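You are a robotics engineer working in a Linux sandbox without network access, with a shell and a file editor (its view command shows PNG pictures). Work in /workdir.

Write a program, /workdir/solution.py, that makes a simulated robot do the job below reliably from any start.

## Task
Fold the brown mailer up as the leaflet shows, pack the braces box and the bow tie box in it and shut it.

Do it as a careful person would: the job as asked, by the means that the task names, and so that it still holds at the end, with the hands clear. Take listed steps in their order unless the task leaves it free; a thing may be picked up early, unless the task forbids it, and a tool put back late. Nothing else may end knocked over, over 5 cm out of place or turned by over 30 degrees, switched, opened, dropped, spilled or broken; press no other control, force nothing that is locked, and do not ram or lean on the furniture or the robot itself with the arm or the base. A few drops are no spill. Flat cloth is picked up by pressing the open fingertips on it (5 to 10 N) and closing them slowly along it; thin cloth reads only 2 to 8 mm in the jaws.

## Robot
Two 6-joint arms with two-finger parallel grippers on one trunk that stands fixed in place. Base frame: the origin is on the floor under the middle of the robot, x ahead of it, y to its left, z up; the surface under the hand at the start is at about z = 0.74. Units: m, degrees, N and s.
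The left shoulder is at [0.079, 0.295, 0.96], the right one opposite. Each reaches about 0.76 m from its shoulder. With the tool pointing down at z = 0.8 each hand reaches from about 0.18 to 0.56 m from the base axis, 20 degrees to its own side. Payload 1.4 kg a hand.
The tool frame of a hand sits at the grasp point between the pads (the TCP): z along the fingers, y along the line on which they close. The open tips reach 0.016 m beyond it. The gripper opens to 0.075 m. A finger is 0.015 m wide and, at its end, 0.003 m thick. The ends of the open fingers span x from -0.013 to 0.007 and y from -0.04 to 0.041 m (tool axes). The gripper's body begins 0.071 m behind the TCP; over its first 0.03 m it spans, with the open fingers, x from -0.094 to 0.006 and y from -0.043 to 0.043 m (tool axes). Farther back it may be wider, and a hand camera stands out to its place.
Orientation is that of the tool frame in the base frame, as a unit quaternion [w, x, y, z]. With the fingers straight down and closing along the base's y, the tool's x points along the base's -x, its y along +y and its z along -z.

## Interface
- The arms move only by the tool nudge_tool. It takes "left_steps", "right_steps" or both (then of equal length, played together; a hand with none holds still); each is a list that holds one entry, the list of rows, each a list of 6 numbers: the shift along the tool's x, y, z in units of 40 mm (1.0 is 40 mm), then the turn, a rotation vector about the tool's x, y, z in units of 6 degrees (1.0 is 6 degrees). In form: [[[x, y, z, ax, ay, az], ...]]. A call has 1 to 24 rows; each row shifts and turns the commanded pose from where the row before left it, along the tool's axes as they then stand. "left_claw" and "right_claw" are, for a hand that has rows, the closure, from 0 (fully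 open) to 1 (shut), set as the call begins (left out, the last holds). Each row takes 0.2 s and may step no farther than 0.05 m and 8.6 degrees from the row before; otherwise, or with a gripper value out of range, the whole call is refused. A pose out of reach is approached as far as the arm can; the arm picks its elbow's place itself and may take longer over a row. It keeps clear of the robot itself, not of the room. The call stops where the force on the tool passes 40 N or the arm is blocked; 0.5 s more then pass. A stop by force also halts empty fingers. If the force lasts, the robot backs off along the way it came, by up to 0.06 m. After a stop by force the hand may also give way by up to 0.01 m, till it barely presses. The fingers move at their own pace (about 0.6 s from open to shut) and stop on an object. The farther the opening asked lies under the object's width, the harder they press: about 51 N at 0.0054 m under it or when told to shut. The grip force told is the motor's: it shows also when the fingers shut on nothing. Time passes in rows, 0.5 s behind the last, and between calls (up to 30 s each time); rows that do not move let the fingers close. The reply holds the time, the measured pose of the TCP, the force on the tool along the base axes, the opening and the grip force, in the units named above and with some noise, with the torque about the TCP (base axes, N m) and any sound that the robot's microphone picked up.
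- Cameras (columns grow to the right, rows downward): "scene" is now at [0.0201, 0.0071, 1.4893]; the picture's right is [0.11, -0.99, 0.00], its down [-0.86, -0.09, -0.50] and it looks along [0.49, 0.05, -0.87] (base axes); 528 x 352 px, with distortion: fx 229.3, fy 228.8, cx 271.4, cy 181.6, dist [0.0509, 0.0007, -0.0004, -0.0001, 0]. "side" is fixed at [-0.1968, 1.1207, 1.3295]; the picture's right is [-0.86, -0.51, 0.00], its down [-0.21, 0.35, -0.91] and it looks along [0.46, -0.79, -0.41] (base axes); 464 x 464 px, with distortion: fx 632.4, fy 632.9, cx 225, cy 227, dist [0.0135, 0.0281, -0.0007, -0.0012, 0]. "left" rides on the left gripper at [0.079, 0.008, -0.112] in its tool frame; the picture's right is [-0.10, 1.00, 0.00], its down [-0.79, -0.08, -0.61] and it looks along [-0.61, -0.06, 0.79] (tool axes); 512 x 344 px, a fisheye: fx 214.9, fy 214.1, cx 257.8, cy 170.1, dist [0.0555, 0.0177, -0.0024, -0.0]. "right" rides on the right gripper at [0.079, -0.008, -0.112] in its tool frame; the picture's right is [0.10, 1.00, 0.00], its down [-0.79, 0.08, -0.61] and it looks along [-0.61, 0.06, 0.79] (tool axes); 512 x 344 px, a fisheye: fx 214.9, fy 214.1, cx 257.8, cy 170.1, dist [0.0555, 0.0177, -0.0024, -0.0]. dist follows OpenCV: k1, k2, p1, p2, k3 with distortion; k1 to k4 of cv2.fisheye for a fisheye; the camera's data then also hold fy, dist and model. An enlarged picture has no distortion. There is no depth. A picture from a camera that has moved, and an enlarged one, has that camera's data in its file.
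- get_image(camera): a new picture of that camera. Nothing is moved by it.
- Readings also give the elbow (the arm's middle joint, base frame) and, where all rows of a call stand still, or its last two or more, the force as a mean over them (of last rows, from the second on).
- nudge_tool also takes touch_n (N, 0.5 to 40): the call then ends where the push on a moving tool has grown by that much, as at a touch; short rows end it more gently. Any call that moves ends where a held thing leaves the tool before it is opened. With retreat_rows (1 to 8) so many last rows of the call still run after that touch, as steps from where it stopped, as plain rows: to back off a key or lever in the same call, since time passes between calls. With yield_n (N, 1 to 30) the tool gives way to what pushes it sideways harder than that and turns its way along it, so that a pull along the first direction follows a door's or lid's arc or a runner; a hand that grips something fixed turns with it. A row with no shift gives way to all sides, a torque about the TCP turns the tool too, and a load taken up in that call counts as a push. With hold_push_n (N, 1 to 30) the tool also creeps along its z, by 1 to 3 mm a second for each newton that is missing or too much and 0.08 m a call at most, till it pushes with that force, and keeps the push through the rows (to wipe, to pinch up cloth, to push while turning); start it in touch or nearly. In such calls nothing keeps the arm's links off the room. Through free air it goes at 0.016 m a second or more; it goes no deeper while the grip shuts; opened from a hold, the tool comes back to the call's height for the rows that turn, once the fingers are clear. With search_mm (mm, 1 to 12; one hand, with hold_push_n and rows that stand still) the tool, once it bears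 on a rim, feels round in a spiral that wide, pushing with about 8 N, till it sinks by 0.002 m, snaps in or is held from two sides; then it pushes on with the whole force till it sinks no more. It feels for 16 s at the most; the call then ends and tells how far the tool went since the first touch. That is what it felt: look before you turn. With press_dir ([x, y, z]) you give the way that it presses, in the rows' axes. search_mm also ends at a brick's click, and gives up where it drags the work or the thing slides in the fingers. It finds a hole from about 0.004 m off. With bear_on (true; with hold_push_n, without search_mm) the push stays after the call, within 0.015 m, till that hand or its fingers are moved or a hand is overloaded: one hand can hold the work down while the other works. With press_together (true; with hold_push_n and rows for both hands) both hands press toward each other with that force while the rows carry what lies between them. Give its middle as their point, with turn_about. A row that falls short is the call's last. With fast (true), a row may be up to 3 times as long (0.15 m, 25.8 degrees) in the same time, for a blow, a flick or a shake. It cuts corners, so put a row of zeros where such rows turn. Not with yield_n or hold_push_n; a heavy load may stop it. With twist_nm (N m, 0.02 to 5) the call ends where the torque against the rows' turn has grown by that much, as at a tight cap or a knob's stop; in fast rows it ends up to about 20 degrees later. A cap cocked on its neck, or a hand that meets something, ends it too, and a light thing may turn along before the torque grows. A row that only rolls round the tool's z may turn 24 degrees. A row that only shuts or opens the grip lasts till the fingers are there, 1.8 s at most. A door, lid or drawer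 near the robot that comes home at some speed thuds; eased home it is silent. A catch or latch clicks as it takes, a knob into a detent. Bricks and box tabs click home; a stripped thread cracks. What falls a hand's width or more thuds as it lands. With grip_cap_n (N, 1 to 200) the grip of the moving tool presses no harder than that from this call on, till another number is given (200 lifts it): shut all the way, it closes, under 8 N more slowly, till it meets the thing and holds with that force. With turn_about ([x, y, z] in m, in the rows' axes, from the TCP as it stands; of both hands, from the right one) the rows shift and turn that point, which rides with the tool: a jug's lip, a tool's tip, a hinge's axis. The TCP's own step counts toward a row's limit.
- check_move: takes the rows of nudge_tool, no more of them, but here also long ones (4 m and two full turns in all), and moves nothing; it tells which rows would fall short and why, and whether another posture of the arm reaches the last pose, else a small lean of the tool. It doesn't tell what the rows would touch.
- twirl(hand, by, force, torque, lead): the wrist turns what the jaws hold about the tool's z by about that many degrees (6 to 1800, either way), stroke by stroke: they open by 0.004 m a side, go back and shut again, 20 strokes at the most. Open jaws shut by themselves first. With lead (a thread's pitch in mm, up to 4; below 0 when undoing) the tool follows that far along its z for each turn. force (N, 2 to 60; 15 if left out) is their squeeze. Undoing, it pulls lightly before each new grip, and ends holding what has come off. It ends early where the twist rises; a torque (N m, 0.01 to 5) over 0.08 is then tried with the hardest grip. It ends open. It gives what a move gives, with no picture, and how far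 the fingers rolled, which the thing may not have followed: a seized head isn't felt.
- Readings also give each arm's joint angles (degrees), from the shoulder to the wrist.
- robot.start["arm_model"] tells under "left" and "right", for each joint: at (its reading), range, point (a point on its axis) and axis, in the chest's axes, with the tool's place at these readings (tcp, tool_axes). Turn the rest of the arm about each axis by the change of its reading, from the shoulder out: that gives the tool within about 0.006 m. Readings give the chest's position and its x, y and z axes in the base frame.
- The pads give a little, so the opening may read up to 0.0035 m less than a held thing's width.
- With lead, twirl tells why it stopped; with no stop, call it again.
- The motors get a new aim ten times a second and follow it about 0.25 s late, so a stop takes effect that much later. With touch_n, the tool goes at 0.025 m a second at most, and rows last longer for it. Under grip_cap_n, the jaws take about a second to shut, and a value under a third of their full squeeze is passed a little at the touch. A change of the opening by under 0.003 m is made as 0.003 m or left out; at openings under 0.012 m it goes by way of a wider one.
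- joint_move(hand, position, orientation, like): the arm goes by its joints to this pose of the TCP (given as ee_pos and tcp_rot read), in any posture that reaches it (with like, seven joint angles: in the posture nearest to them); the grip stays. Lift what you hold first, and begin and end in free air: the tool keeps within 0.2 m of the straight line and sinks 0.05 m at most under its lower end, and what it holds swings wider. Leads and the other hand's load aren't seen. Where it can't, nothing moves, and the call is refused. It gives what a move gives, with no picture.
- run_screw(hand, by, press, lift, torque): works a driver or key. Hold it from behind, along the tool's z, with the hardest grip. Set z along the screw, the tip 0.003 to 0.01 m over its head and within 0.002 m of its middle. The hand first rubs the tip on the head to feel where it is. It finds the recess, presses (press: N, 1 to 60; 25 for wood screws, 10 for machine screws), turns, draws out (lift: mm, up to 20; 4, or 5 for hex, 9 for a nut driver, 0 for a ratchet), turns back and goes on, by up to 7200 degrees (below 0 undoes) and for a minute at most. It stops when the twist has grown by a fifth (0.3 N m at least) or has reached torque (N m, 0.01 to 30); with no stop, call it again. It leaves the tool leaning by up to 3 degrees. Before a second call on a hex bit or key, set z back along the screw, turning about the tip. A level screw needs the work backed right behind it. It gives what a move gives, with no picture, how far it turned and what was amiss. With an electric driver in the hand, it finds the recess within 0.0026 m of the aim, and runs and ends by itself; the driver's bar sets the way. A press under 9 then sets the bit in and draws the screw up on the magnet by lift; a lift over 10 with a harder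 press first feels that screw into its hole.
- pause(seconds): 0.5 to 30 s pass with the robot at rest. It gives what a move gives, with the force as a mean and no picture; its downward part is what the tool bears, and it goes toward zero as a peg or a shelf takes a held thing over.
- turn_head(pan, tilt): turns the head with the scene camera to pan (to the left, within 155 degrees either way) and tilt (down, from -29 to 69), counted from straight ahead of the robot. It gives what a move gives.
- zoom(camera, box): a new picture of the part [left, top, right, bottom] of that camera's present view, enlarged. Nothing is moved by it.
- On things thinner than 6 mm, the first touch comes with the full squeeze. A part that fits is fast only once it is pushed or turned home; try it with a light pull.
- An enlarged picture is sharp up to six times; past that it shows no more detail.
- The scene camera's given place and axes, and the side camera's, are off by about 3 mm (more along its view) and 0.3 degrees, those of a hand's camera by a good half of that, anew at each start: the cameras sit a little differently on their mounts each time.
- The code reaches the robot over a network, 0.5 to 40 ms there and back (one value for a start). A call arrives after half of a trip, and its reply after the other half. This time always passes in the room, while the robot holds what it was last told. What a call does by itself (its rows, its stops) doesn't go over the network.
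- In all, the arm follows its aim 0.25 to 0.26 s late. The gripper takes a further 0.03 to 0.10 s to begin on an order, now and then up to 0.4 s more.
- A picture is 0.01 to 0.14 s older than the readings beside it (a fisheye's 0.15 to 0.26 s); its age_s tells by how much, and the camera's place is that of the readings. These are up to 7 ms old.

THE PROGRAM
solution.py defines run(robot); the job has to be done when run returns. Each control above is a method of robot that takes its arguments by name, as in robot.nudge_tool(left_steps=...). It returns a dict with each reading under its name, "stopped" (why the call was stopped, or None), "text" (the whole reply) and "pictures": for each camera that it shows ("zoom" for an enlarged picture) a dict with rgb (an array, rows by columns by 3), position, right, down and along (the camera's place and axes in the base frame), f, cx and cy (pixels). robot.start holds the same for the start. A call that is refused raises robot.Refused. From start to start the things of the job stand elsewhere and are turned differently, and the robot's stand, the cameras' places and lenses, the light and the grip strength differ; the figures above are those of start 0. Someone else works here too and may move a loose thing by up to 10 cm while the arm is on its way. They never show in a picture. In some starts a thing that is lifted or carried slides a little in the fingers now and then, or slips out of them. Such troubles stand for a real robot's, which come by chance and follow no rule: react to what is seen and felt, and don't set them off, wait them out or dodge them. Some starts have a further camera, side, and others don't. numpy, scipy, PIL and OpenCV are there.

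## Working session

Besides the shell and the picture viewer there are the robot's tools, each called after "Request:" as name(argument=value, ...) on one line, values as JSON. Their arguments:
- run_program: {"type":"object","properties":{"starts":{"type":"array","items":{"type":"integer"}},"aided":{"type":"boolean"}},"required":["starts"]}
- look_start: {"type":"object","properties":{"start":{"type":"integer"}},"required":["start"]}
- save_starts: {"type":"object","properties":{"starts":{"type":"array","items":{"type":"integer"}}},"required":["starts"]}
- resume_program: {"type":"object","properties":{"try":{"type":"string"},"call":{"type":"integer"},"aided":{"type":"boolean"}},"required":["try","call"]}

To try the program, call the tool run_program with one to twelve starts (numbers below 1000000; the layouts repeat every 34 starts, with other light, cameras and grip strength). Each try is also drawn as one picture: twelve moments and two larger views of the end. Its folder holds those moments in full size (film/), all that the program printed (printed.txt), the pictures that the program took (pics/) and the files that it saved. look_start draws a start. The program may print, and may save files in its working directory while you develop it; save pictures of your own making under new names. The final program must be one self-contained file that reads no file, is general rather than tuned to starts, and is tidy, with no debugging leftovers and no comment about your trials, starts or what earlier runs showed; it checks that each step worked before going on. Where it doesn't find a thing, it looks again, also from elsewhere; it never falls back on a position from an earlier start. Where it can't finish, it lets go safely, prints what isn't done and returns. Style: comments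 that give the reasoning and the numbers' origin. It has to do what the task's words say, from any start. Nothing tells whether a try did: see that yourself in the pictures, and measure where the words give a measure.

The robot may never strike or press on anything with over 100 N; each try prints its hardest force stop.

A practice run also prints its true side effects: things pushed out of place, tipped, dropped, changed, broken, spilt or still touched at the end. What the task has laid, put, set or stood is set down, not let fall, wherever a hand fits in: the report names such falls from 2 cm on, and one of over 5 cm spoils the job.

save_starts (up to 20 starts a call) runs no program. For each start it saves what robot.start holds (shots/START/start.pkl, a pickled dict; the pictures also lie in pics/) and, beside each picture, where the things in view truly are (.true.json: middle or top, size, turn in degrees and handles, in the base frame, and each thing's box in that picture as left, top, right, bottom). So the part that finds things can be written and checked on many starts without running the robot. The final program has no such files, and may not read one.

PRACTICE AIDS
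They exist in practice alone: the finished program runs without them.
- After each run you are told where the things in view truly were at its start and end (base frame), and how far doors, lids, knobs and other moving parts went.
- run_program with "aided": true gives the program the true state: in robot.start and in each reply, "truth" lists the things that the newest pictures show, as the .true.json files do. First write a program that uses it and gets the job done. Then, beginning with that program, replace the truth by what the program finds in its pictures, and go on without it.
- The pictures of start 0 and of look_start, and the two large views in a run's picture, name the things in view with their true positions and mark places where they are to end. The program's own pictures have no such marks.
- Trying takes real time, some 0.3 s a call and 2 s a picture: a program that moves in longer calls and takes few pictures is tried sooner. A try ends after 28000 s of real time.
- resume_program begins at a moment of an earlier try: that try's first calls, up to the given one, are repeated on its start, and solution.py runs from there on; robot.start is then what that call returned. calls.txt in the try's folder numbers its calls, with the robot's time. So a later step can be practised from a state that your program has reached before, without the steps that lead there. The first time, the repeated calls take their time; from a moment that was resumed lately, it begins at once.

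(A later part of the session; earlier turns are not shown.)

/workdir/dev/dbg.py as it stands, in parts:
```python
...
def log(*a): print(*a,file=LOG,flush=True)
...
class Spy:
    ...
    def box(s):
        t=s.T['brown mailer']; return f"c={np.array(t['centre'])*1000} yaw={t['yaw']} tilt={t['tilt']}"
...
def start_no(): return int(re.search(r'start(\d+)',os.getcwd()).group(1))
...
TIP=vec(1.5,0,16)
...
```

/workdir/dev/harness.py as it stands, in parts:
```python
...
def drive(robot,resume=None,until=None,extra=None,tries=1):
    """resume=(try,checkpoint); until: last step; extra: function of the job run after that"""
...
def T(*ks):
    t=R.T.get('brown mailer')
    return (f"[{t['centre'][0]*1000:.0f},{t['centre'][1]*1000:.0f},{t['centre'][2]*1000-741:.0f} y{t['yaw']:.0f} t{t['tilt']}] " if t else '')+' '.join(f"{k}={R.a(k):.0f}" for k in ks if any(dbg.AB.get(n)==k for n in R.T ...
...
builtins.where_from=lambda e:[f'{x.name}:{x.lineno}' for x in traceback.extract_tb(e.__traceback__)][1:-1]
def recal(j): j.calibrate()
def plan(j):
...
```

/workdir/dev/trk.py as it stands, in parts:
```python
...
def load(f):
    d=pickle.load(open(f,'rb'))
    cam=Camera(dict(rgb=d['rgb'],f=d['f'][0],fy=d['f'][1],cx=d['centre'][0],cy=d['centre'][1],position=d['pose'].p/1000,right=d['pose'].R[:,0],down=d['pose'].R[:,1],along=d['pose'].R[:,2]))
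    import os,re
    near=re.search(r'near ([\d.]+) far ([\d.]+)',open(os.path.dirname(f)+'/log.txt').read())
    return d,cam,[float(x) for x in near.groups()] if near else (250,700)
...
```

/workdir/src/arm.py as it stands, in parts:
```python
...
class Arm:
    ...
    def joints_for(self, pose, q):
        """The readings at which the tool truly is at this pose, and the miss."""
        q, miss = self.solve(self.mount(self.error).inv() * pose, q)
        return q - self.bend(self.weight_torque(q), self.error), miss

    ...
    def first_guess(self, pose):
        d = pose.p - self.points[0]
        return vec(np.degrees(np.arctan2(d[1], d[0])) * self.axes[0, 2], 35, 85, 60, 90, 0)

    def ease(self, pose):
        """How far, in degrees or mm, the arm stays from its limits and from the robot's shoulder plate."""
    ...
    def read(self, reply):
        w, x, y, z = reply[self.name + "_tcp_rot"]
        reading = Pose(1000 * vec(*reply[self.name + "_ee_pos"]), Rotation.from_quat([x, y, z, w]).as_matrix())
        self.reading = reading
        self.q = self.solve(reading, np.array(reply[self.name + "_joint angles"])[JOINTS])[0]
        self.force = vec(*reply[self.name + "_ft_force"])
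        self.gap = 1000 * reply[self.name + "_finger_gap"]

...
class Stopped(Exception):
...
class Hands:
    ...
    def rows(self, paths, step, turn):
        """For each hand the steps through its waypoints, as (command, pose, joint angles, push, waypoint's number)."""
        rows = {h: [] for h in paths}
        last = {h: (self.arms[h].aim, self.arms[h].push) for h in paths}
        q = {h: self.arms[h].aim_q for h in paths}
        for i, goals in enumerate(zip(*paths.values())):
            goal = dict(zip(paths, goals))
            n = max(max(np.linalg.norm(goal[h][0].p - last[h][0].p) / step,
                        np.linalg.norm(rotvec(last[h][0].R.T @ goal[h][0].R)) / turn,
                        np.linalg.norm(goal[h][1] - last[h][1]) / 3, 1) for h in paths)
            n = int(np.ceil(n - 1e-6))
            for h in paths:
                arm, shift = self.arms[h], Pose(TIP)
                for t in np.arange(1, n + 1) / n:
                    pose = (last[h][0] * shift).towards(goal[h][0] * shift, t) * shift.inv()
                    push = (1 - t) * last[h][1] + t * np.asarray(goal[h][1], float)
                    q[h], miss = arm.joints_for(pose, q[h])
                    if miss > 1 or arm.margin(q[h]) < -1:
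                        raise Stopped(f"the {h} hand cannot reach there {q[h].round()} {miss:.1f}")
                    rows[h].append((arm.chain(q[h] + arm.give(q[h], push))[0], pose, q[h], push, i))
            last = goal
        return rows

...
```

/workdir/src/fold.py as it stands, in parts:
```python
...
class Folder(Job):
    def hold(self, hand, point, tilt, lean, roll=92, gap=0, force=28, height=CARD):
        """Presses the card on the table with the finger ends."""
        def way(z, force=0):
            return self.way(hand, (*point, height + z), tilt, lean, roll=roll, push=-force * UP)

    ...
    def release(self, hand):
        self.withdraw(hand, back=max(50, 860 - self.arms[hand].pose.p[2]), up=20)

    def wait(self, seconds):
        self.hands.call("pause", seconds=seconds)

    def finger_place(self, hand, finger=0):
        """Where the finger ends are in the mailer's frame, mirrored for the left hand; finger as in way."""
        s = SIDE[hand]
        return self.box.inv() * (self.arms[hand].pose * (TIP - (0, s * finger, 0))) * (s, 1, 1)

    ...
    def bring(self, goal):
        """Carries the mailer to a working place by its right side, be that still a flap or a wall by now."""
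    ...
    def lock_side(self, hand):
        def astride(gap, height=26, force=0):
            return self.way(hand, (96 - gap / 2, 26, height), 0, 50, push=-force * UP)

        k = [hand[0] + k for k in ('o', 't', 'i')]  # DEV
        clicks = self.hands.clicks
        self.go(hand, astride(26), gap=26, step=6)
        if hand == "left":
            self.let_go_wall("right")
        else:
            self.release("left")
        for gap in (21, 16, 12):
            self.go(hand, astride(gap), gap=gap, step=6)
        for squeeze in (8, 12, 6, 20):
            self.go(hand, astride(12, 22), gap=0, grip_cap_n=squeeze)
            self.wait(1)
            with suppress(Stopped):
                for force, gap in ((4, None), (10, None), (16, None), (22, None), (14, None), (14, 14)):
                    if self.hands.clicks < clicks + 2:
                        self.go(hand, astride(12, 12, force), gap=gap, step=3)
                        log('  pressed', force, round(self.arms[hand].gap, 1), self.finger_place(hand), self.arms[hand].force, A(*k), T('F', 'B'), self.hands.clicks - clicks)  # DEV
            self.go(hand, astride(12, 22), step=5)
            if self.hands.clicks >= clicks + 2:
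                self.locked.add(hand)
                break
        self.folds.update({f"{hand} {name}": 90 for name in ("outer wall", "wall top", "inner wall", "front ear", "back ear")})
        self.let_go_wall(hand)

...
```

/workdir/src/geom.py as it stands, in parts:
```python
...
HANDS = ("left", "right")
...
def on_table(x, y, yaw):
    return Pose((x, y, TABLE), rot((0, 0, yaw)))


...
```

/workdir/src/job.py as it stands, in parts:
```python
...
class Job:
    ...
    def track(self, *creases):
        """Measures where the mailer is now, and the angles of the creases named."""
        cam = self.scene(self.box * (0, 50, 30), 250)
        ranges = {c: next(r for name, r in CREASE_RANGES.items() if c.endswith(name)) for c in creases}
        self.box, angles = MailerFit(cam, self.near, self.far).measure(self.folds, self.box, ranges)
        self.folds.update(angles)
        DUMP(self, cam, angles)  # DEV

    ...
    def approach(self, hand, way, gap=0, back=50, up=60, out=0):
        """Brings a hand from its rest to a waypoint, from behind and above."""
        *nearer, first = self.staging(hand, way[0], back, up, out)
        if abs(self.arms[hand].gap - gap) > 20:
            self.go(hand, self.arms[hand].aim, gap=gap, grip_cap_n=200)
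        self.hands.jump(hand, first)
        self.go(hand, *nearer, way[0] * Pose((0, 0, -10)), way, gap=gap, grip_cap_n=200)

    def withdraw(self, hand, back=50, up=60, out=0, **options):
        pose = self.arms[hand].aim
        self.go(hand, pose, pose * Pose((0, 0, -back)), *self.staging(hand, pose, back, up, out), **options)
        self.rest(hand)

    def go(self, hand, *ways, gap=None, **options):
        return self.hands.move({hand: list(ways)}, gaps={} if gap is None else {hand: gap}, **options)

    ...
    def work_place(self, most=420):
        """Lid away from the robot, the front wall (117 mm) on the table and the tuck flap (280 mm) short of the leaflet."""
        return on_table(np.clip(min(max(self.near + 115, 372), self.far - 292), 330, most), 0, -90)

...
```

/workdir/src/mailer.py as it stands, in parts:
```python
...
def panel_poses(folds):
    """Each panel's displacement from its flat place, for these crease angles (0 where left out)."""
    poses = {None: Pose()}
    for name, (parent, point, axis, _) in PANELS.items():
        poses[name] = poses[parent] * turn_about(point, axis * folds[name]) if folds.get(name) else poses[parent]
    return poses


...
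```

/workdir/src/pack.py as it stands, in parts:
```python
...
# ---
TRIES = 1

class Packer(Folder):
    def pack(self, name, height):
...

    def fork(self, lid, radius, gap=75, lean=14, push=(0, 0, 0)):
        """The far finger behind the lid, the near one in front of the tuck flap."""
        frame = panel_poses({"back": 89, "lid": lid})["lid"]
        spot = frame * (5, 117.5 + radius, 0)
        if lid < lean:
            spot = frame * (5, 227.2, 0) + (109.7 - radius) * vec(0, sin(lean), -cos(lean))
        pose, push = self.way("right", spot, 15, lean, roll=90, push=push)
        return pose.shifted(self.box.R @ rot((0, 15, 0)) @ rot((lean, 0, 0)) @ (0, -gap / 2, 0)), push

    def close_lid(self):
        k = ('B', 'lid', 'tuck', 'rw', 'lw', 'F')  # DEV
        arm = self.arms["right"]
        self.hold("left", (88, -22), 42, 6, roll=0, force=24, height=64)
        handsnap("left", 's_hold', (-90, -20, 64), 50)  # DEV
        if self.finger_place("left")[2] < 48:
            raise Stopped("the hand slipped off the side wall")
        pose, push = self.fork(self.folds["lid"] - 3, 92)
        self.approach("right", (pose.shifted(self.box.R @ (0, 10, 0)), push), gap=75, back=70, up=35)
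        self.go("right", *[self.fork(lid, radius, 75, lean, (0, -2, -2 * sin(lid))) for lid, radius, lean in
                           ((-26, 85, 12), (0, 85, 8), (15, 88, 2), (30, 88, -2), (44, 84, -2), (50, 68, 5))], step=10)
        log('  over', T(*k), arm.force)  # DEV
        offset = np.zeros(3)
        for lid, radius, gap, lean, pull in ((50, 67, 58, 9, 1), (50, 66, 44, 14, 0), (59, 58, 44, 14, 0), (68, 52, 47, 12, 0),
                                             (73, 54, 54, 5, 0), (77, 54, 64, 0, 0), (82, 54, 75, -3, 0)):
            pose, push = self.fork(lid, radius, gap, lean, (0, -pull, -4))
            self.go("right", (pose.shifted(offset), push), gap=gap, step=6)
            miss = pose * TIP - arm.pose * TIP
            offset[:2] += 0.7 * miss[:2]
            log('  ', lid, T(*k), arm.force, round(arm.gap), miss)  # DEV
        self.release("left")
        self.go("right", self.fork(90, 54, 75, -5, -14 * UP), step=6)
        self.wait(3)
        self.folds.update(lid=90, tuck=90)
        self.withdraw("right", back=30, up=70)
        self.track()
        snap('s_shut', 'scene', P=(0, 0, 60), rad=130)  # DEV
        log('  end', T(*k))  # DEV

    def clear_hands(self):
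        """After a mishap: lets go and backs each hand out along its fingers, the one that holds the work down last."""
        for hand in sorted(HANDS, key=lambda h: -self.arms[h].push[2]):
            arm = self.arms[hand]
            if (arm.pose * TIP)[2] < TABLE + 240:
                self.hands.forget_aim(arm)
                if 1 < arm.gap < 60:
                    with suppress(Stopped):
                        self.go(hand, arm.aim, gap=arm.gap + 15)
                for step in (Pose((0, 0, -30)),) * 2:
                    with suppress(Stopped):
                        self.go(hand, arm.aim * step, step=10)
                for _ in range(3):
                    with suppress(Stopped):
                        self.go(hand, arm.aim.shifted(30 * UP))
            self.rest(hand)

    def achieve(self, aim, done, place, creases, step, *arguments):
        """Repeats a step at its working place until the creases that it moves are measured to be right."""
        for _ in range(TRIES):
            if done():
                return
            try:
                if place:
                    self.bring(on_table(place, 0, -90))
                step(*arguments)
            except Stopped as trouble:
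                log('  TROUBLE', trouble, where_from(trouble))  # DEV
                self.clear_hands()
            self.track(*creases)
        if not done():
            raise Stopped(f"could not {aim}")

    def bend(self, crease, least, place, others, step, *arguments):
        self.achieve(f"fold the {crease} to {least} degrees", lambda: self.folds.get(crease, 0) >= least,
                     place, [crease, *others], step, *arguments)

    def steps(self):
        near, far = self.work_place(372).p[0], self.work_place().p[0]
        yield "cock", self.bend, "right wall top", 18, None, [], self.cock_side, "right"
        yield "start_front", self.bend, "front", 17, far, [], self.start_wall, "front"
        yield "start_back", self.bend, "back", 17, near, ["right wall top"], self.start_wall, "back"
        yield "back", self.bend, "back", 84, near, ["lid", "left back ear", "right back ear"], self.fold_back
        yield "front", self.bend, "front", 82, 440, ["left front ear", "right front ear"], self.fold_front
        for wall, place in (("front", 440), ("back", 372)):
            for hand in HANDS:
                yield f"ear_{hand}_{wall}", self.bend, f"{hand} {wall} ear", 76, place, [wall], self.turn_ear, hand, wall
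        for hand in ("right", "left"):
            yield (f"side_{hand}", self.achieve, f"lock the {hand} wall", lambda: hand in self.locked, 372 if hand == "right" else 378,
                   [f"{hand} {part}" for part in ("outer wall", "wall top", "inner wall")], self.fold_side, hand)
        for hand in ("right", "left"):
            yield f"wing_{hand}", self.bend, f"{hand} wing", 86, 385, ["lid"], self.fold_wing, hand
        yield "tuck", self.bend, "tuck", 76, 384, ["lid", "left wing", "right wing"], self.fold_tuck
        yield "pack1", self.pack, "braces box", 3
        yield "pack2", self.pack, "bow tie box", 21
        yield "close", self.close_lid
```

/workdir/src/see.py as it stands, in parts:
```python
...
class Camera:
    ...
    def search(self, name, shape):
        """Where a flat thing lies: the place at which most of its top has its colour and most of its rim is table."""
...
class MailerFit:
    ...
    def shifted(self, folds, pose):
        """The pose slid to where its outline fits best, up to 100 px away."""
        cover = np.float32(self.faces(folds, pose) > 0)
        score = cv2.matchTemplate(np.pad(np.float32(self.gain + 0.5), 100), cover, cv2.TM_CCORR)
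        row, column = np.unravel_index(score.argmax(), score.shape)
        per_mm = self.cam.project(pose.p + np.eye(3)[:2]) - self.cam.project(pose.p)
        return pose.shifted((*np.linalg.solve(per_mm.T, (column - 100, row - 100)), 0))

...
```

```bash
cd /workdir; for s in 3 9 19; do echo "--- $s"; sed -n '/== pack2/,$p' runs/086_start$s/log.txt | cut -c1-200; done; ls runs/086_start3 | head -80 | tr '\n' ' '; cat dev/dbg.py | sed -n 1,82p
```

```text
--- 3
== pack2 call 571 t 905
  hold [ 91.5 -24.1  59.2] [ 0.  -0.3 22.8]
  over [394,10,0 y-92 t0] B=89 lid=49 tuck=86 rw=94 lw=91 F=90 [2.3 1.4 2.8]
   50 [392,9,0 y-93 t0] B=89 lid=53 tuck=94 rw=94 lw=91 F=90 [0.9 1.1 2.3] 57 [10.5  4.1  4.2]
   50 [392,9,0 y-93 t0] B=91 lid=51 tuck=122 rw=94 lw=91 F=90 [-1.9 -1.2  2.3] 44 [6.1 5.4 5. ]
   59 [392,9,0 y-93 t0] B=90 lid=57 tuck=134 rw=94 lw=91 F=90 [-3.3 -0.9  7.1] 44 [0.9 4.5 3.3]
   68 [393,9,0 y-93 t0] B=88 lid=58 tuck=136 rw=94 lw=91 F=90 [-4.3 -2.6  8.3] 48 [-7.6  1.5 -1.8]
   73 [393,10,0 y-93 t0] B=91 lid=54 tuck=133 rw=94 lw=91 F=90 [-3.3 -3.   7.8] 54 [-11.8  -2.4  -1.9]
   77 [392,10,0 y-93 t0] B=91 lid=58 tuck=120 rw=94 lw=91 F=90 [ 0.1 -3.3  4.3] 66 [-11.1  -3.7  -0.9]
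   82 [392,10,0 y-93 t0] B=91 lid=62 tuck=108 rw=94 lw=91 F=90 [5.  0.8 5.1] 75 [-11.8  -3.8  -1.2]
   ~~ 589 nudge_tool [-4.  1.  0.] 0.0 close_lid:56/release:19/withdraw:155
   ~~ 593 nudge_tool [-4. -3. -1.] -1.0 close_lid:60/withdraw:155
  track [382.6   7.4 -94.2] [382,8,0 y-94 t0]  
  end [382,8,0 y-94 t0] B=91 lid=46 tuck=86 rw=93 lw=91 F=90
== close call 597 t 944
--- 9
== pack2 call 571 t 921
  hold [ 90.7 -24.1  58.8] [-0.5  1.1 24.8]
  over [388,8,0 y-90 t0] B=89 lid=48 tuck=85 rw=94 lw=93 F=90 [3.  2.8 1.9]
   50 [388,8,0 y-90 t0] B=89 lid=53 tuck=93 rw=94 lw=93 F=90 [1.8 1.6 1.6] 58 [8.9 3.3 4.3]
   50 [388,8,0 y-91 t0] B=91 lid=54 tuck=122 rw=94 lw=93 F=90 [-1.7 -0.8  1.8] 42 [5.7 4.3 5.9]
   59 [388,8,0 y-91 t0] B=90 lid=60 tuck=130 rw=94 lw=93 F=90 [-6.1 -3.9  7.3] 43 [2.9 3.9 2.4]
   68 [388,8,0 y-91 t0] B=87 lid=65 tuck=129 rw=94 lw=93 F=90 [-8.1 -3.8 14.3] 47 [-1.1  3.2 -1.4]
   73 [388,8,0 y-90 t0] B=88 lid=64 tuck=124 rw=94 lw=93 F=90 [-5.  -4.  10.7] 55 [-8.2  1.6 -2.3]
   77 [388,8,0 y-90 t0] B=90 lid=66 tuck=114 rw=94 lw=93 F=90 [-2.8 -3.5  6.6] 64 [-8.6 -1.7 -1.5]
   82 [388,8,0 y-90 t0] B=91 lid=72 tuck=102 rw=94 lw=93 F=90 [ 1.6 -3.1  5.1] 75 [-9.2 -2.9  0.4]
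  track [388.8   6.5 -90.8] [386,8,0 y-90 t0]  
  end [386,8,0 y-90 t0] B=91 lid=91 tuck=88 rw=94 lw=93 F=89
== close call 597 t 958
--- 19
== pack2 call 594 t 963
  hold [ 90.3 -23.7  58.9] [-0.2  0.8 25.2]
  over [379,5,0 y-90 t0] B=89 lid=48 tuck=86 rw=94 lw=93 F=90 [ 1.9 -0.9  1. ]
   50 [379,5,0 y-90 t0] B=89 lid=52 tuck=93 rw=94 lw=93 F=90 [0.5 0.9 1.6] 58 [7.7 2.7 3.4]
   50 [379,5,0 y-90 t0] B=91 lid=51 tuck=122 rw=94 lw=93 F=90 [-2.7 -1.7  1.7] 43 [3.8 3.3 3.7]
   59 [379,5,0 y-90 t0] B=91 lid=56 tuck=132 rw=94 lw=93 F=90 [-3.3 -2.   4.9] 43 [1.  3.4 1.3]
   68 [379,5,0 y-90 t0] B=90 lid=60 tuck=131 rw=94 lw=93 F=90 [-5.9 -2.8 11.3] 47 [-1.5  2.5 -2.1]
   73 [379,5,0 y-90 t0] B=90 lid=60 tuck=126 rw=94 lw=93 F=90 [-3.  -2.4  9.1] 54 [-9.2  1.2 -2.9]
   77 [379,5,0 y-90 t0] B=91 lid=63 tuck=113 rw=94 lw=93 F=90 [-0.5 -1.6  5.8] 65 [-8.6 -1.6 -1.5]
   82 [379,5,0 y-90 t0] B=91 lid=69 tuck=104 rw=94 lw=93 F=90 [ 4.5 -0.6  4. ] 75 [-9.6 -2.3 -0.3]
  track [379.7   4.8 -90.6] [375,7,0 y-90 t0]  
  end [375,7,0 y-90 t0] B=91 lid=91 tuck=88 rw=94 lw=93 F=89
== close call 620 t 1001
calls.txt ck_back.pkl ck_calibrate.pkl ck_close.pkl ck_cock.pkl ck_ear_left_back.pkl ck_ear_left_front.pkl ck_ear_right_back.pkl ck_ear_right_front.pkl ck_front.pkl ck_pack1.pkl ck_pack2.pkl ck_park1.pkl ck_park2.pkl ck_place.pkl ck_recal.pkl ck_side_left.pkl ck_side_right.pkl ck_start_back.pkl ck_start_front.pkl ck_survey.pkl ck_tuck.pkl ck_wing_left.pkl ck_wing_right.pkl d_005.pkl d_059.pkl d_096.pkl d_148.pkl d_181.pkl d_194.pkl d_215.pkl d_228.pkl d_249.pkl d_265.pkl d_277.pkl d_292.pkl d_306.pkl d_326.pkl d_339.pkl d_354.pkl d_374.pkl d_419.pkl d_480.pkl d_500.pkl d_521.pkl d_540.pkl d_556.pkl d_571.pkl d_595.pkl film film.png log.txt pics printed.txt s_hold.png s_shut.png solution.py import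 sys,os,json,pickle,re; sys.path.insert(0,'/workdir/src')
from see import *
np.set_printoptions(precision=1,suppress=True,linewidth=200)
LOG=open('log.txt','w')
def log(*a): print(*a,file=LOG,flush=True)
AB={'front wall':'F','back wall':'B','lid':'lid','tuck flap':'tuck'}
for s_,c_ in (('left','l'),('right','r')):
    for n_,a_ in (('front ear','fe'),('back ear','be'),('outer wall','o'),('wall top','t'),('inner wall','i'),('lid wing','w')): AB[s_+' '+n_]=c_+a_
class Spy:
    """wraps the robot: keeps truth, logs odd replies"""
    watch=True
    def __init__(s,r):
        s.r=r; s.start={**pickle.load(open(f'/workdir/shots/{start_no()%34}/start.pkl','rb')),**r.start} if 'arm_model' not in r.start else r.start; s.Refused=r.Refused; s.n=0; s.T={}; s.seen=[]; s.note(r.start); s.cams={}; s.last=r.start
    def note(s,r):
        if 'truth' in r:
            s.seen=[t['name'].replace('brown mailer ','') for t in r['truth']]
            s.T.update(zip(s.seen,r['truth']))
    def __getattr__(s,name):
        def f(**k):
            b=s.T.get('brown mailer'); s.n+=1; r=getattr(s.r,name)(**k); s.note(r); c=s.T.get('brown mailer')
            if b and c and s.watch:
                d=1000*(np.array(c['centre'])-b['centre'])
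                if np.linalg.norm(d)>4 or abs(wrap(c['yaw']-b['yaw']))>2:
                    import inspect; log('   ~~',s.n,name,d.round(),c['yaw']-b['yaw'],'/'.join(f'{f.function}:{f.lineno}' for f in inspect.stack()[::-1] if f.filename.endswith(('job.py','fold.py','pack.py')) and f.function!='go'))
            if name in('nudge_tool','joint_move','pause'):
                s.last=r
                ex=[l for l in r['text'].split('\n') if l.strip() and not l.startswith(('time','left_','right_','chest','head','left joints','right joints','stops so far'))]
                if 'held thing' in (r['stopped'] or '') and len(ex)<2: return r
                if ex or r['stopped']: log('   >>',s.n,(r['stopped'] or '')[:70],[e[:90] for e in ex if not e.startswith('stopped')])
            return r
        return f
    def A(s,*ks):
        d={AB[n]:s.T[n]['now'] for n in s.seen if n in AB}
        return ' '.join(f"{k}={d[k]:.0f}" if k in d else k+'=?' for k in (ks or sorted(d)))
    def a(s,k):
        return [s.T[n]['now'] for n in s.T if AB.get(n)==k][0]
    def box(s):
        t=s.T['brown mailer']; return f"c={np.array(t['centre'])*1000} yaw={t['yaw']} tilt={t['tilt']}"
    def snap(s,cam,P=None,rad=150,name=None):
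        if cam not in s.cams or P is None or cam in HANDS: p=s.get_image(camera=cam)['pictures'][cam]; s.cams[cam]=Camera(p)
        if P is not None:
            c=s.cams[cam]; u,v=c.project(P)[0]; r=rad*c.f[0]/np.linalg.norm(P-c.pose.p); H,W=c.rgb.shape[:2]; w=r*W/H
            p=s.zoom(camera=cam,box=[float(max(0,u-w)),float(max(0,v-r)),float(min(W,u+w)),float(min(H,v+r))])['pictures']['zoom']
        if name: cv2.imwrite(name+'.png',p['rgb'][:,:,::-1])
        return p
def start_no(): return int(re.search(r'start(\d+)',os.getcwd()).group(1))
DOWN=np.diag([-1.,1,-1])
def rest(h): return Pose((300,420*(1 if h=='left' else -1),1000),DOWN)
def views(arm,B,n=8):
    C=[]
    for dx,dy in ((-60,60),(40,60),(-60,-40),(40,-40),(0,0)):
        for yaw in range(-160,161,40):
            for tilt in ((0,0),(0,35),(35,0),(-35,0),(0,-25)):
                R=rot((0,0,yaw))@DOWN@rot((*tilt,0)); P=Pose(B.p+(dx,dy*arm.side,110),R)
                c=P*(79,0,-112); al=R@(-0.61,0,0.79)
                if al[2]>-0.55 or np.linalg.norm(c+al*(TABLE-c[2])/al[2]-B*(0,30,0))>120 or (P*(-44,0,-190))[0]<240: continue
                q,miss=arm.joints_for(P,arm.first_guess(P))
                if miss<1 and arm.margin(q)>8: C.append((q,P))
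    Q=np.array([c[0] for c in C])*(2,2,2,1,1,.5); I=[int(np.argmin(np.linalg.norm(Q-Q.mean(0),axis=1)))]
    while len(I)<n: I.append(int(np.argmax(np.linalg.norm(Q[:,None]-Q[I],axis=2).min(1))))
    return [C[i][1] for i in sorted(I,key=lambda i:C[i][0][5])]
def setup(robot):
    r=Spy(robot); H=Hands(r); f=f'/workdir/dev/cal{start_no()}.pkl'
    for h in HANDS: H.jump(h,rest(h))
    if 'dry' in os.getcwd() and not os.path.exists(f):
        t=r.T['brown mailer']; return r,H,on_table(t['centre'][0]*1000,t['centre'][1]*1000,t['yaw'])
    if not os.path.exists(f):
        t=r.T['brown mailer']; B=on_table(t['centre'][0]*1000,t['centre'][1]*1000,t['yaw']); S=[]
        for h in HANDS:
            for P in views(H.arms[h],B):
                H.jump(h,P); H.call('pause',seconds=0.5); s=Sight(H.arms[h],H.call('get_image',camera=h)['pictures'][h])
                if s.match(B): S.append(s)
            H.jump(h,rest(h))
        B,cost=calibrate(H.arms,S,B); log('cal',len(S),cost,B.p,B.yaw)
        pickle.dump(({h:H.arms[h].error for h in HANDS},B),open(f,'wb'))
    e,B=pickle.load(open(f,'rb'))
    for h in HANDS: H.arms[h].error=e[h]; H.jump(h,rest(h))
    return r,H,B
TIP=vec(1.5,0,16)
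def at(B,p,z,x,off=TIP):
    R=B.R@axes(z,x); return Pose(B*p-R@vec(*off),R)
def where(H,h,B,off=TIP): return B.inv()*(H.arms[h].pose*vec(*off))
```

```bash
cd /workdir; cat dev/reach.py | head -30; cat > dev/e1.py <<'E'
import sys,pickle; sys.path[:0]=['/workdir/src','/workdir/dev']
from pack import *
np.set_printoptions(precision=0,suppress=True,linewidth=200)
n,j=pickle.load(open('runs/086_start3/ck_pack2.pkl','rb'))
for X in (365,385,410):
  j.box=on_table(X,0,-90)
  for roll in (90,-90):
    for tilt in (0,15,30):
      o=[]
      for lean in (0,14,22,30,38):
        p=j.way('right',(5,-25,80),tilt,lean,roll=roll)[0]; a=j.arms['right']; o.append(round(a.ease(p)))
      print(X,roll,tilt,o,a.joints_for(p,a.first_guess(p))[0])
E
python3 dev/e1.py
```

```text
"""smallest joint margin of each step against the mailer's place"""
import sys,os,pickle,builtins; sys.path[:0]=['/workdir/src','/workdir/dev']
from pack import *
for k in 'log T A snap handsnap DUMP'.split(): setattr(builtins,k,lambda *a,**k:'')
class Fake:
    Refused=KeyError
    start=pickle.load(open('/workdir/shots/33/start.pkl','rb'))
M=[]
def note(arm,q):
    m=np.minimum(q-arm.low,arm.high-q); m[2]=q[2]-32; M.append((m.min(),arm.name[0]+str(m.argmin()+1)))
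def jump(s,hand,pose):
    a=s.arms[hand]; q,miss=a.joints_for(pose,a.first_guess(pose)); a.aim=pose; a.q=a.aim_q=q; note(a,q)
def move(s,paths,*a,gaps={},**k):
    if k.get('grip_cap_n'): s.clicks+=2
    for h,p in paths.items():
        a=s.arms[h]
        for w in (p if isinstance(p,list) else [p]):
            w=w[0] if isinstance(w,tuple) else w; q,miss=a.joints_for(w,a.aim_q); a.aim=w; a.q=a.aim_q=q; note(a,q); a.gap=2
    return {'stopped':None}
Hands.jump=jump; Hands.move=move; Hands.call=lambda *a,**k:None; Job.track=lambda *a,**k:None
def sd(j,h): j.raise_side(h); j.roll_side(h); j.lock_side(h)
S=eval(os.environ.get('S',"['start_walls','fold_back','fold_front',('fold_ears','front'),('fold_ears','back'),(sd,'right'),(sd,'left'),('fold_wing','right'),('fold_wing','left'),'fold_tuck','close_lid']"))
for X in map(float,sys.argv[1:]):
    j=Packer(Fake()); j.box=on_table(X,0,-90); j.near=200; out=[]
    for st in S:
        f,*a=st if isinstance(st,tuple) else (st,); M.clear()
        getattr(j,f)(*a) if isinstance(f,str) else f(j,*a)
        m=min(M); out.append(f"{(f if isinstance(f,str) else 'side').replace('fold_','')[:6]}{a[0][0] if a else ''} {m[0]:.0f}{m[1]}")
    print(X,' | '.join(out))
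365 90 0 [34, 48, 56, 61, 43] [ 65.  29. 111.  16. 124. -31.]
365 90 15 [51, 65, 60, 54, 48] [ 62.  21. 125.  -2. 117. -31.]
365 90 30 [63, 51, 45, 41, 38] [ 59.  15. 137. -21. 109. -28.]
365 -90 0 [-110, -110, -110, -110, -110] [ 58.  15. 134.   3. 121. 128.]
365 -90 15 [-9, -110, -110, -110, -110] [ 53.  12. 146. -18. 112. 128.]
365 -90 30 [-7, -110, -110, -110, -110] [ 49.  16. 156. -43. 102. 128.]
385 90 0 [31, 47, 56, 62, 55] [ 63.  31. 109.  15. 123. -34.]
385 90 15 [49, 65, 63, 57, 53] [ 60.  22. 122.  -3. 115. -33.]
385 90 30 [66, 55, 49, 44, 40] [ 56.  17. 135. -21. 107. -31.]
385 -90 0 [-110, -110, -110, -110, -110] [ 55.  17. 132.   2. 120. 128.]
385 -90 15 [-8, -110, -110, -110, -110] [ 50.  14. 143. -19. 110. 128.]
385 -90 30 [-5, -110, -110, -110, -110] [ 46.  18. 153. -42. 100. 128.]
410 90 0 [28, 46, 55, 63, 56] [ 59.  32. 106.  15. 122. -38.]
410 90 15 [46, 64, 67, 61, 56] [ 56.  24. 119.  -3. 114. -36.]
410 90 30 [63, 60, 53, 48, 44] [ 52.  19. 131. -21. 104. -33.]
410 -90 0 [-10, -110, -110, -110, -110] [ 51.  19. 128.   1. 119. 128.]
410 -90 15 [-5, -110, -110, -110, -110] [ 47.  17. 139. -18. 108. 128.]
410 -90 30 [-3, -110, -110, -110, -110] [ 42.  21. 148. -40.  97. 128.]
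```

```bash
cd /workdir; cp -r src src_bak10; python3 - <<'E'
import re
s=open('src/pack.py').read()
a=s.index('    def fork('); b=s.index('    def clear_hands')
s=s[:a]+'''    def fork(self, lid, radius, gap=75, lean=14, push=(0, 0, 0)):
        """The far finger behind the lid, the near one in front of the tuck flap."""
        frame = panel_poses({"back": 89, "lid": lid})["lid"]
        spot = frame * (5, 117.5 + radius, 0)
        if lid < lean:
            spot = frame * (5, 227.2, 0) + (109.7 - radius) * vec(0, sin(lean), -cos(lean))
        pose, push = self.way("right", spot, 15, lean, roll=90, push=push)
        return pose.shifted(self.box.R @ rot((0, 15, 0)) @ rot((lean, 0, 0)) @ (0, -gap / 2, 0)), push

    def close_lid(self):
        k = ('B', 'lid', 'tuck', 'rw', 'lw', 'F')  # DEV
        arm, now = self.arms["right"], min(self.folds["lid"], 50)
        self.hold("left", (88, -22), 42, 6, roll=0, force=24, height=64)
        if self.finger_place("left")[2] < 48:
            raise Stopped("the hand slipped off the side wall")
        pose, push = self.fork(now - 3 - 5 * (now > 14), 92, 75, np.interp(now, (-26, 30), (14, -2)))
        self.approach("right", (pose.shifted(self.box.R @ (0, 10 * (now < 14), 0)), push), gap=75, back=70, up=35)
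        self.go("right", *[self.fork(lid, radius, 75, lean, (0, -2 * cos(lid), -2 * sin(lid))) for lid, radius, lean in
                           ((-26, 85, 12), (0, 85, 8), (15, 88, 2), (30, 88, -2), (44, 84, -2), (51, 68, 3)) if lid > now], step=10)
        log('  over', T(*k), arm.force)  # DEV
        offset = np.zeros(3)
        for lid, radius, gap, lean in ((51, 67, 58, 4), (51, 66, 44, 6), (57, 66, 44, 12), (64, 66, 44, 19), (71, 66, 44, 24),
                                       (76, 66, 45, 16), (80, 68, 56, 5), (84, 72, 70, -2)):
            pose, push = self.fork(lid, radius, gap, lean, -4 * UP)
            self.go("right", (pose.shifted(offset), push), gap=gap, step=6, turn=4)
            miss = pose * TIP - arm.pose * TIP
            offset[:2] += 0.7 * miss[:2]
            log('  ', lid, T(*k), arm.force, round(arm.gap), miss)  # DEV
        self.release("left")
        self.go("right", self.fork(90, 75, 75, -5, -14 * UP), gap=75, step=6)
        self.wait(3)
        self.folds.update(lid=90, tuck=90)
        self.withdraw("right", back=30, up=70)
        log('  end', T(*k))  # DEV

'''+s[b:]
s=s.replace('''yield "close", self.close_lid''','''yield "close", self.bend, "lid", 84, 384, [], self.close_lid''')
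open('src/pack.py','w').write(s)
s=open('src/job.py').read()
s=s.replace('''for c in creases}
''','''for c in creases
                  if not ("wall" in c and c.split()[0] in self.locked)}
''')
open('src/job.py','w').write(s)
E
cat > solution.py <<'E'
import sys; sys.path[:0]=['/workdir/dev']
from harness import *
def fix(j):
    j.folds.update({f"{h} {n}":90 for h in HANDS for n in ("outer wall","wall top","inner wall")}); j.folds.update({'left wing':93,'right wing':93,'tuck':86})
    j.track('lid'); j.bend("lid", 84, 384, [], j.close_lid)
def run(robot): drive(robot,resume=(f'086_start{start_no()}','pack2','close'),extra=fix,tries=2)
E
cat dev/dry.py | head -70
```

```text
"""dry run of solution.py against a perfect kinematic robot (reach check only)"""
import sys,os,pickle,runpy; sys.path.insert(0,'/workdir/src')
sys.path.insert(0,'/workdir/dev')
from body import *
import inspect
n=int(sys.argv[1]); d=f'/tmp/dry_start{n}'; os.makedirs(d,exist_ok=True); os.chdir(d)
SEEN=set(); HM=float(os.environ.get('HM',25))
import builtins
from body import _F
_TR={}; _HP=hand_points(0)
def card(c,skip):
    J=builtins.J
    if not hasattr(J,'box'): return 99,''
    key=tuple(sorted(J.folds.items()))
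    if key not in _TR:
        T=panel_poses(J.folds); _TR[key]=(cKDTree(card_cloud(J.folds)),np.concatenate([[k]*len(FILL[k]) for k in PANELS]))
    m=np.ones(len(c),bool); m[:NF]=np.r_[_F[:,2],_F[:,2]]<=16-skip
    d,i=_TR[key][0].query(J.box.inv()*c[m],distance_upper_bound=60); k=d.argmin()
    n=np.nonzero(m)[0][k]; part='finger' if n<NF else 'wrist' if n>=len(_HP) else 'cam' if _HP[n,0]>10 else 'body'
    return (d[k],str(_TR[key][1][i[k]])+'/'+part) if d[k]<60 else (99,'')
def tell(bad):
    if bad:
        ln='/'.join(f'{f.function}:{f.lineno}' for f in inspect.stack()[::-1] if f.filename.endswith(('job.py','fold.py','pack.py')) and f.function not in('go',))
        if (ln,tuple(bad)) not in SEEN: print(ln,bad); SEEN.add((ln,tuple(bad)))
CM=float(os.environ.get('CM',10))
class Dry:
    Refused=Exception
    def __init__(s):
        s.start=pickle.load(open(f'/workdir/shots/{n}/start.pkl','rb')); s.A={h:Arm(h,s.start) for h in HANDS}
        import json; T=json.load(open(f'/workdir/shots/{n}/pics/000_scene.true.json')); s.start['truth']=T if isinstance(T,list) else T['things']
        s.state=dict(s.start,stopped=None,text='')
        for a in s.A.values(): a.read(s.start)
    def load(s,j):
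        for h in HANDS: s.A[h].error=j.arms[h].error; s.A[h].gap=j.arms[h].gap; s.put(h,j.arms[h].command,j.arms[h].q); s.state[h+'_finger_gap']=j.arms[h].gap/1000
    def put(s,h,P,q=None):
        a=s.A[h]; a.q=a.solve(P,a.q if q is None else q)[0]; a.reading=P; x,y,z,w=Rotation.from_matrix(P.R).as_quat()
        s.state.update({h+'_ee_pos':P.p/1000,h+'_tcp_rot':[w,x,y,z],h+'_joint angles':np.insert(a.q,2,0)})
    def joint_move(s,hand,position,orientation,like):
        w,x,y,z=orientation; q=np.array(like)[JOINTS]
        if s.A[hand].margin(q)<0: print('JUMP out of range',hand,q.round())
        a=s.A[hand]; o=s.A['left' if hand=='right' else 'right']; oc=cKDTree(cloud(o,o.q,o.gap)); C=[cloud(a,a.q+t*(q-a.q),a.gap) for t in np.linspace(0,1,16)]
        d,name=min(card(c,0) for c in C); hh=min(oc.query(c,distance_upper_bound=80)[0].min() for c in C)
        tell({k:round(v) for k,v,lim in (('JUMP '+name,d,20),('JUMP hands',hh,30)) if v<lim})
        s.put(hand,Pose(1000*vec(*position),Rotation.from_quat([x,y,z,w]).as_matrix()),q); return s.state
    def nudge_tool(s,**k):
        s.state["text"]="heard: click, click" if k.get("grip_cap_n")==8 else ""
        for h in HANDS:
            if h+'_claw' in k: s.A[h].gap=75*(1-k[h+'_claw']); s.state[h+'_finger_gap']=s.A[h].gap/1000
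        n=max(len(k.get(h+'_steps',[[]])[0]) for h in HANDS); worst={}
        for i in range(n):
            for h in HANDS:
                if h+'_steps' in k: row=k[h+'_steps'][0][i]; s.put(h,s.A[h].reading*Pose(40*vec(*row[:3]),rot(6*vec(*row[3:]))))
            if i%3==0 or i==n-1:
                C={h:cloud(s.A[h],s.A[h].q,s.A[h].gap) for h in HANDS}
                for h in HANDS:
                    if h+'_steps' in k: d,name=card(C[h],40); worst['@'+name]=min(worst.get('@'+name,1e9),d)
                c=clear(C); c.update({h[0]+'joint':2.5*min(s.A[h].margin(s.A[h].q),s.A[h].q[2]-32) for h in HANDS})
                for a,b in c.items(): worst[a]=min(worst.get(a,1e9),b)
        bad={a:round(b/(2.5 if 'joint' in a else 1)) for a,b in worst.items() if b<(3 if 'table' in a else CM if '@' in a else HM if a=='hands' else 15)}
        tell(bad)
        return s.state
    def zoom(s,**k): return dict(s.state,pictures={'zoom':s.start['pictures']['scene']})
    def __getattr__(s,name): return lambda **k:s.state
runpy.run_path('/workdir/solution.py')['run'](Dry()); print('dry ok')
```

Request:
resume_program(try="086_start3", call=571, aided=true)

```text
start 3: the program ran to its end; ended at 942 s after 23 calls; force stops 1, the hardest at 40 N; side effects: none; picture: runs/087_start3/film.png
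truly, at the start (base frame, m): brown mailer middle [0.405, 0.004, 0.741], turned -142.0 degrees; braces box middle [0.326, -0.359, 0.749], turned 177.0 degrees; brown mailer inside top [0.408, 0.001, 0.743], turned -142.0 degrees; bow tie box middle [0.437, 0.364, 0.749], turned 86.0 degrees; brown mailer front wall middle [0.352, 0.072, 0.741], turned to 0.0 degrees (shut 90.0, open 0.0); brown mailer right front ear middle [0.262, 0.001, 0.741], turned to -0.0 degrees (shut 90.0, open 0.0); brown mailer left front ear middle [0.443, 0.142, 0.741], turned to -0.0 degrees (shut 90.0, open 0.0); brown mailer right wall top middle [0.281, -0.093, 0.741], turned to 0.0 degrees (shut 90.0, open 0.0); brown mailer right back ear middle [0.367, -0.134, 0.741], turned to 0.0 degrees (shut 90.0, open 0.0); brown mailer right inner wall middle [0.255, -0.114, 0.741], turned to 0.0 degrees (shut 90.0, open 0.0); brown mailer right outer wall middle [0.307, -0.072, 0.741], turned to -0.0 degrees (shut 90.0, open 0.0); brown mailer left outer wall middle [0.503, 0.08, 0.741], turned to -0.0 degrees (shut 90.0, open 0.0); brown mailer right lid wing middle [0.429, -0.197, 0.741], turned to 0.0 degrees (shut 90.0, open 0.0); brown mailer left wall top middle [0.53, 0.101, 0.741], turned to 0.0 degrees (shut 90.0, open 0.0); brown mailer back wall middle [0.459, -0.065, 0.741], turned to -0.0 degrees (shut 90.0, open 0.0); brown mailer left inner wall middle [0.556, 0.122, 0.741], turned to 0.0 degrees (shut 90.0, open 0.0)
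truly, at the end (base frame, m): brown mailer middle [0.384, 0.006, 0.741], turned -93.0 degrees; braces box middle [0.387, 0.006, 0.752], turned -92.0 degrees; brown mailer inside top [0.388, 0.006, 0.743], turned -93.0 degrees; bow tie box middle [0.388, 0.01, 0.77], turned -93.0 degrees; brown mailer left wall top middle [0.388, 0.097, 0.803], turned to 89.5 degrees (shut 90.0, open 0.0); brown mailer right wall top middle [0.379, -0.084, 0.803], turned to 84.1 degrees (shut 90.0, open 0.0); brown mailer left front ear middle [0.356, 0.098, 0.771], turned to 89.5 degrees (shut 90.0, open 0.0); brown mailer left outer wall middle [0.388, 0.1, 0.772], turned to 89.5 degrees (shut 90.0, open 0.0); brown mailer right outer wall middle [0.379, -0.087, 0.772], turned to 89.6 degrees (shut 90.0, open 0.0); brown mailer right front ear middle [0.347, -0.082, 0.771], turned to 89.5 degrees (shut 90.0, open 0.0); brown mailer left inner wall middle [0.388, 0.093, 0.773], turned to 89.9 degrees (shut 90.0, open 0.0); brown mailer left lid wing middle [0.388, 0.088, 0.778], turned to 91.4 degrees (shut 90.0, open 0.0); brown mailer right inner wall middle [0.379, -0.08, 0.773], turned to 95.2 degrees (shut 90.0, open 0.0); brown mailer right lid wing middle [0.38, -0.074, 0.778], turned to 93.4 degrees (shut 90.0, open 0.0); brown mailer left back ear middle [0.419, 0.095, 0.77], turned to 89.5 degrees (shut 90.0, open 0.0); brown mailer right back ear middle [0.41, -0.085, 0.77], turned to 89.5 degrees (shut 90.0, open 0.0)
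truly, parts that move: brown mailer front wall turns from 90 (shut) to 0 (open) degrees: 0 at the start, 0 to 144.5 on the way, 89.2 at the end; brown mailer right front ear turns from 90 (shut) to 0 (open) degrees: -0 at the start, -21.9 to 148.4 on the way, 89.5 at the end; brown mailer left front ear turns from 90 (shut) to 0 (open) degrees: -0 at the start, -13.3 to 143.5 on the way, 89.5 at the end; brown mailer right wall top turns from 90 (shut) to 0 (open) degrees: 0 at the start, 0 to 97.8 on the way, 84.1 at the end; brown mailer right back ear turns from 90 (shut) to 0 (open) degrees: 0 at the start, -49.7 to 140.9 on the way, 89.5 at the end; brown mailer right inner wall turns from 90 (shut) to 0 (open) degrees: 0 at the start, -2.5 to 109.5 on the way, 95.2 at the end; brown mailer right outer wall turns from 90 (shut) to 0 (open) degrees: -0 at the start, -0.2 to 90.4 on the way, 89.6 at the end; brown mailer left outer wall turns from 90 (shut) to 0 (open) degrees: -0 at the start, -0.2 to 90.4 on the way, 89.5 at the end
```

```bash
cd /workdir; dev/L
```

```text
  track [388.    7.9 -92.8] [394,10,0 y-92 t0]  lid=-33
  hold [ 91.1 -24.7  59. ] [ 1.   0.  21.9]
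  over [394,10,0 y-92 t0] B=89 lid=46 tuck=86 rw=94 lw=91 F=90 [3.3 1.9 1.7]
   51 [393,10,0 y-92 t0] B=91 lid=49 tuck=96 rw=94 lw=91 F=90 [0.9 2.8 3.6] 58 [4.  2.8 1.8]
   51 [393,10,0 y-92 t0] B=91 lid=48 tuck=118 rw=94 lw=91 F=90 [-1.5  0.1  4.2] 44 [4.6 3.3 1.4]
   57 [393,10,0 y-92 t0] B=91 lid=55 tuck=125 rw=94 lw=91 F=90 [0.4 0.8 2.7] 44 [2.  2.8 3.7]
   64 [393,10,0 y-92 t0] B=91 lid=62 tuck=125 rw=94 lw=91 F=90 [-1.5 -1.5  4.4] 44 [1.3 3.7 3.9]
   71 [393,10,0 y-92 t0] B=91 lid=70 tuck=125 rw=94 lw=91 F=90 [-0.8  0.5  5. ] 44 [1.2 3.5 4.2]
   76 [393,10,0 y-92 t0] B=90 lid=71 tuck=124 rw=94 lw=91 F=90 [-5.1 -3.4  8.7] 44 [-3.5  3.4 -0.1]
   80 [393,10,0 y-92 t0] B=91 lid=73 tuck=102 rw=94 lw=91 F=90 [-1.  -2.1  3.6] 57 [-6.  -1.3  0.3]
   84 [393,10,0 y-92 t0] B=91 lid=77 tuck=100 rw=94 lw=91 F=90 [-1.1 -4.   2.8] 70 [-10.3  -5.9   0.5]
   ~~ 590 nudge_tool [-6. -4.  0.] -1.0 bend:96/achieve:87/close_lid:56
  end [384,6,0 y-93 t0] B=91 lid=91 tuck=89 rw=93 lw=91 F=89
  track [378.3   5.  -93.1] [384,6,0 y-93 t0]  lid=85/91
== extra call 594 t 942
```

```bash
cd /workdir; python3 - <<'E'
s=open('src/pack.py').read()
a=s.index('    def achieve(')
s=s[:a]+'''    def achieve(self, done, place, creases, step, *arguments):
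        """Repeats a step at its working place until the creases that it moves are measured to be right."""
        for _ in range(TRIES):
            if done():
                return
            try:
                if place:
                    self.bring(on_table(place, 0, -90))
                step(*arguments)
            except Stopped as trouble:
                log('  TROUBLE', trouble, where_from(trouble))  # DEV
                self.clear_hands()
            self.track(*creases)
        if not done():
            raise Stopped(f"it did not hold in {TRIES} tries")

    def bend(self, crease, least, place, others, step, *arguments):
        self.achieve(lambda: self.folds.get(crease, 0) >= least, place, [crease, *others], step, *arguments)

    def steps(self):
        yield "find the blank and the goods", self.survey
        yield "calibrate the arms", self.calibrate
        for name in GOODS:
            yield f"clear the {name} from the working place", self.park, name
        yield "slide the blank to the working place", self.place_blank
        yield "calibrate the arms there", self.calibrate
        near, far = self.work_place(372).p[0], self.work_place().p[0]
        yield "lift a side flap's edge", self.bend, "right wall top", 18, None, [], self.cock_side, "right"
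        yield "start the front wall", self.bend, "front", 17, far, [], self.start_wall, "front"
        yield "start the back wall", self.bend, "back", 17, near, ["right wall top"], self.start_wall, "back"
        yield "raise the back wall", self.bend, "back", 84, near, ["lid", "left back ear", "right back ear"], self.fold_back
        yield "raise the front wall", self.bend, "front", 82, 440, ["left front ear", "right front ear"], self.fold_front
        for wall, place in (("front", 440), ("back", 372)):
            for hand in HANDS:
                yield f"fold the {hand} {wall} ear", self.bend, f"{hand} {wall} ear", 76, place, [wall], self.turn_ear, hand, wall
        for hand in ("right", "left"):
            yield (f"lock the {hand} wall", self.achieve, lambda: hand in self.locked, 372 if hand == "right" else 378,
                   [f"{hand} {part}" for part in ("outer wall", "wall top", "inner wall")], self.fold_side, hand)
        for hand in ("right", "left"):
            yield f"fold the {hand} wing", self.bend, f"{hand} wing", 86, 385, ["lid"], self.fold_wing, hand
        yield "fold the tuck flap", self.bend, "tuck", 76, 384, ["lid", "left wing", "right wing"], self.fold_tuck
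        yield "pack the braces box", self.pack, "braces box", 3
        yield "pack the bow tie box", self.pack, "bow tie box", 21
        yield "shut the lid", self.bend, "lid", 82, 384, [], self.close_lid


def run(robot):
    job = Packer(robot)
    steps = job.steps()
    for aim, step, *arguments in steps:
        try:
            step(*arguments)
        except Stopped as trouble:
            with suppress(Stopped):
                job.clear_hands()
            print(f"Could not {aim}: {trouble}. Not done either: {', '.join(later for later, *_ in steps) or 'nothing else'}.")
            return
    print("The mailer is folded, packed and shut.")
'''
s=s.replace('TRIES = 1','TRIES = 3').replace('(76, 66, 45, 16)','(76, 66, 49, 14)')
open('src/pack.py','w').write(s)
s=open('src/fold.py').read()
s=s.replace('for squeeze in (8, 12, 6, 20):','for squeeze in (12, 12, 8, 20):')
open('src/fold.py','w').write(s)
s=open('src/arm.py').read()
s=s.replace('''cannot reach there {q[h].round()} {miss:.1f}")''','''cannot reach there")''')
open('src/arm.py','w').write(s)
s=open('dev/harness.py').read()
a=s.index('def recal')
s=s[:a]+'''NAMES='survey calibrate park1 park2 place recal cock start_front start_back back front ear_left_front ear_right_front ear_left_back ear_right_back side_right side_left wing_right wing_left tuck pack1 pack2 close'.split()
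def plan(j):
    for n,(_,*s) in zip(NAMES,j.steps()): yield n,*s
'''
open('dev/harness.py','w').write(s)
E
cat > dev/build.py <<'E'
import re,sys
out=[]
for m in 'geom mailer arm see job fold pack'.split():
    s=open(f'/workdir/src/{m}.py').read()
    if '# ---\n' in s: s=s.split('# ---\n',1)[1]
    out.append('\n'.join(l for l in s.split('\n') if not l.endswith('# DEV')).strip('\n'))
s='\n\n\n'.join(out)+'\n'
compile(s,'solution.py','exec')
open(sys.argv[1] if len(sys.argv)>1 else '/workdir/solution.py','w').write(s); print(len(s.split('\n')),'lines; longest',max(map(len,s.split('\n'))))
for w in ('log(','T(','snap','DUMP'):
    if re.search(r'\b'+re.escape(w),s.replace('np.log(','')): print('LEFT OVER',w)
E
python3 dev/build.py /tmp/sol.py; python3 -m pyflakes /tmp/sol.py 2>&1 | head
cat > solution.py <<'E'
import sys; sys.path[:0]=['/workdir/dev']
from harness import *
def run(robot): drive(robot,tries=2)
E
```

```text
1438 lines; longest 141
python3.13: No module named pyflakes
```

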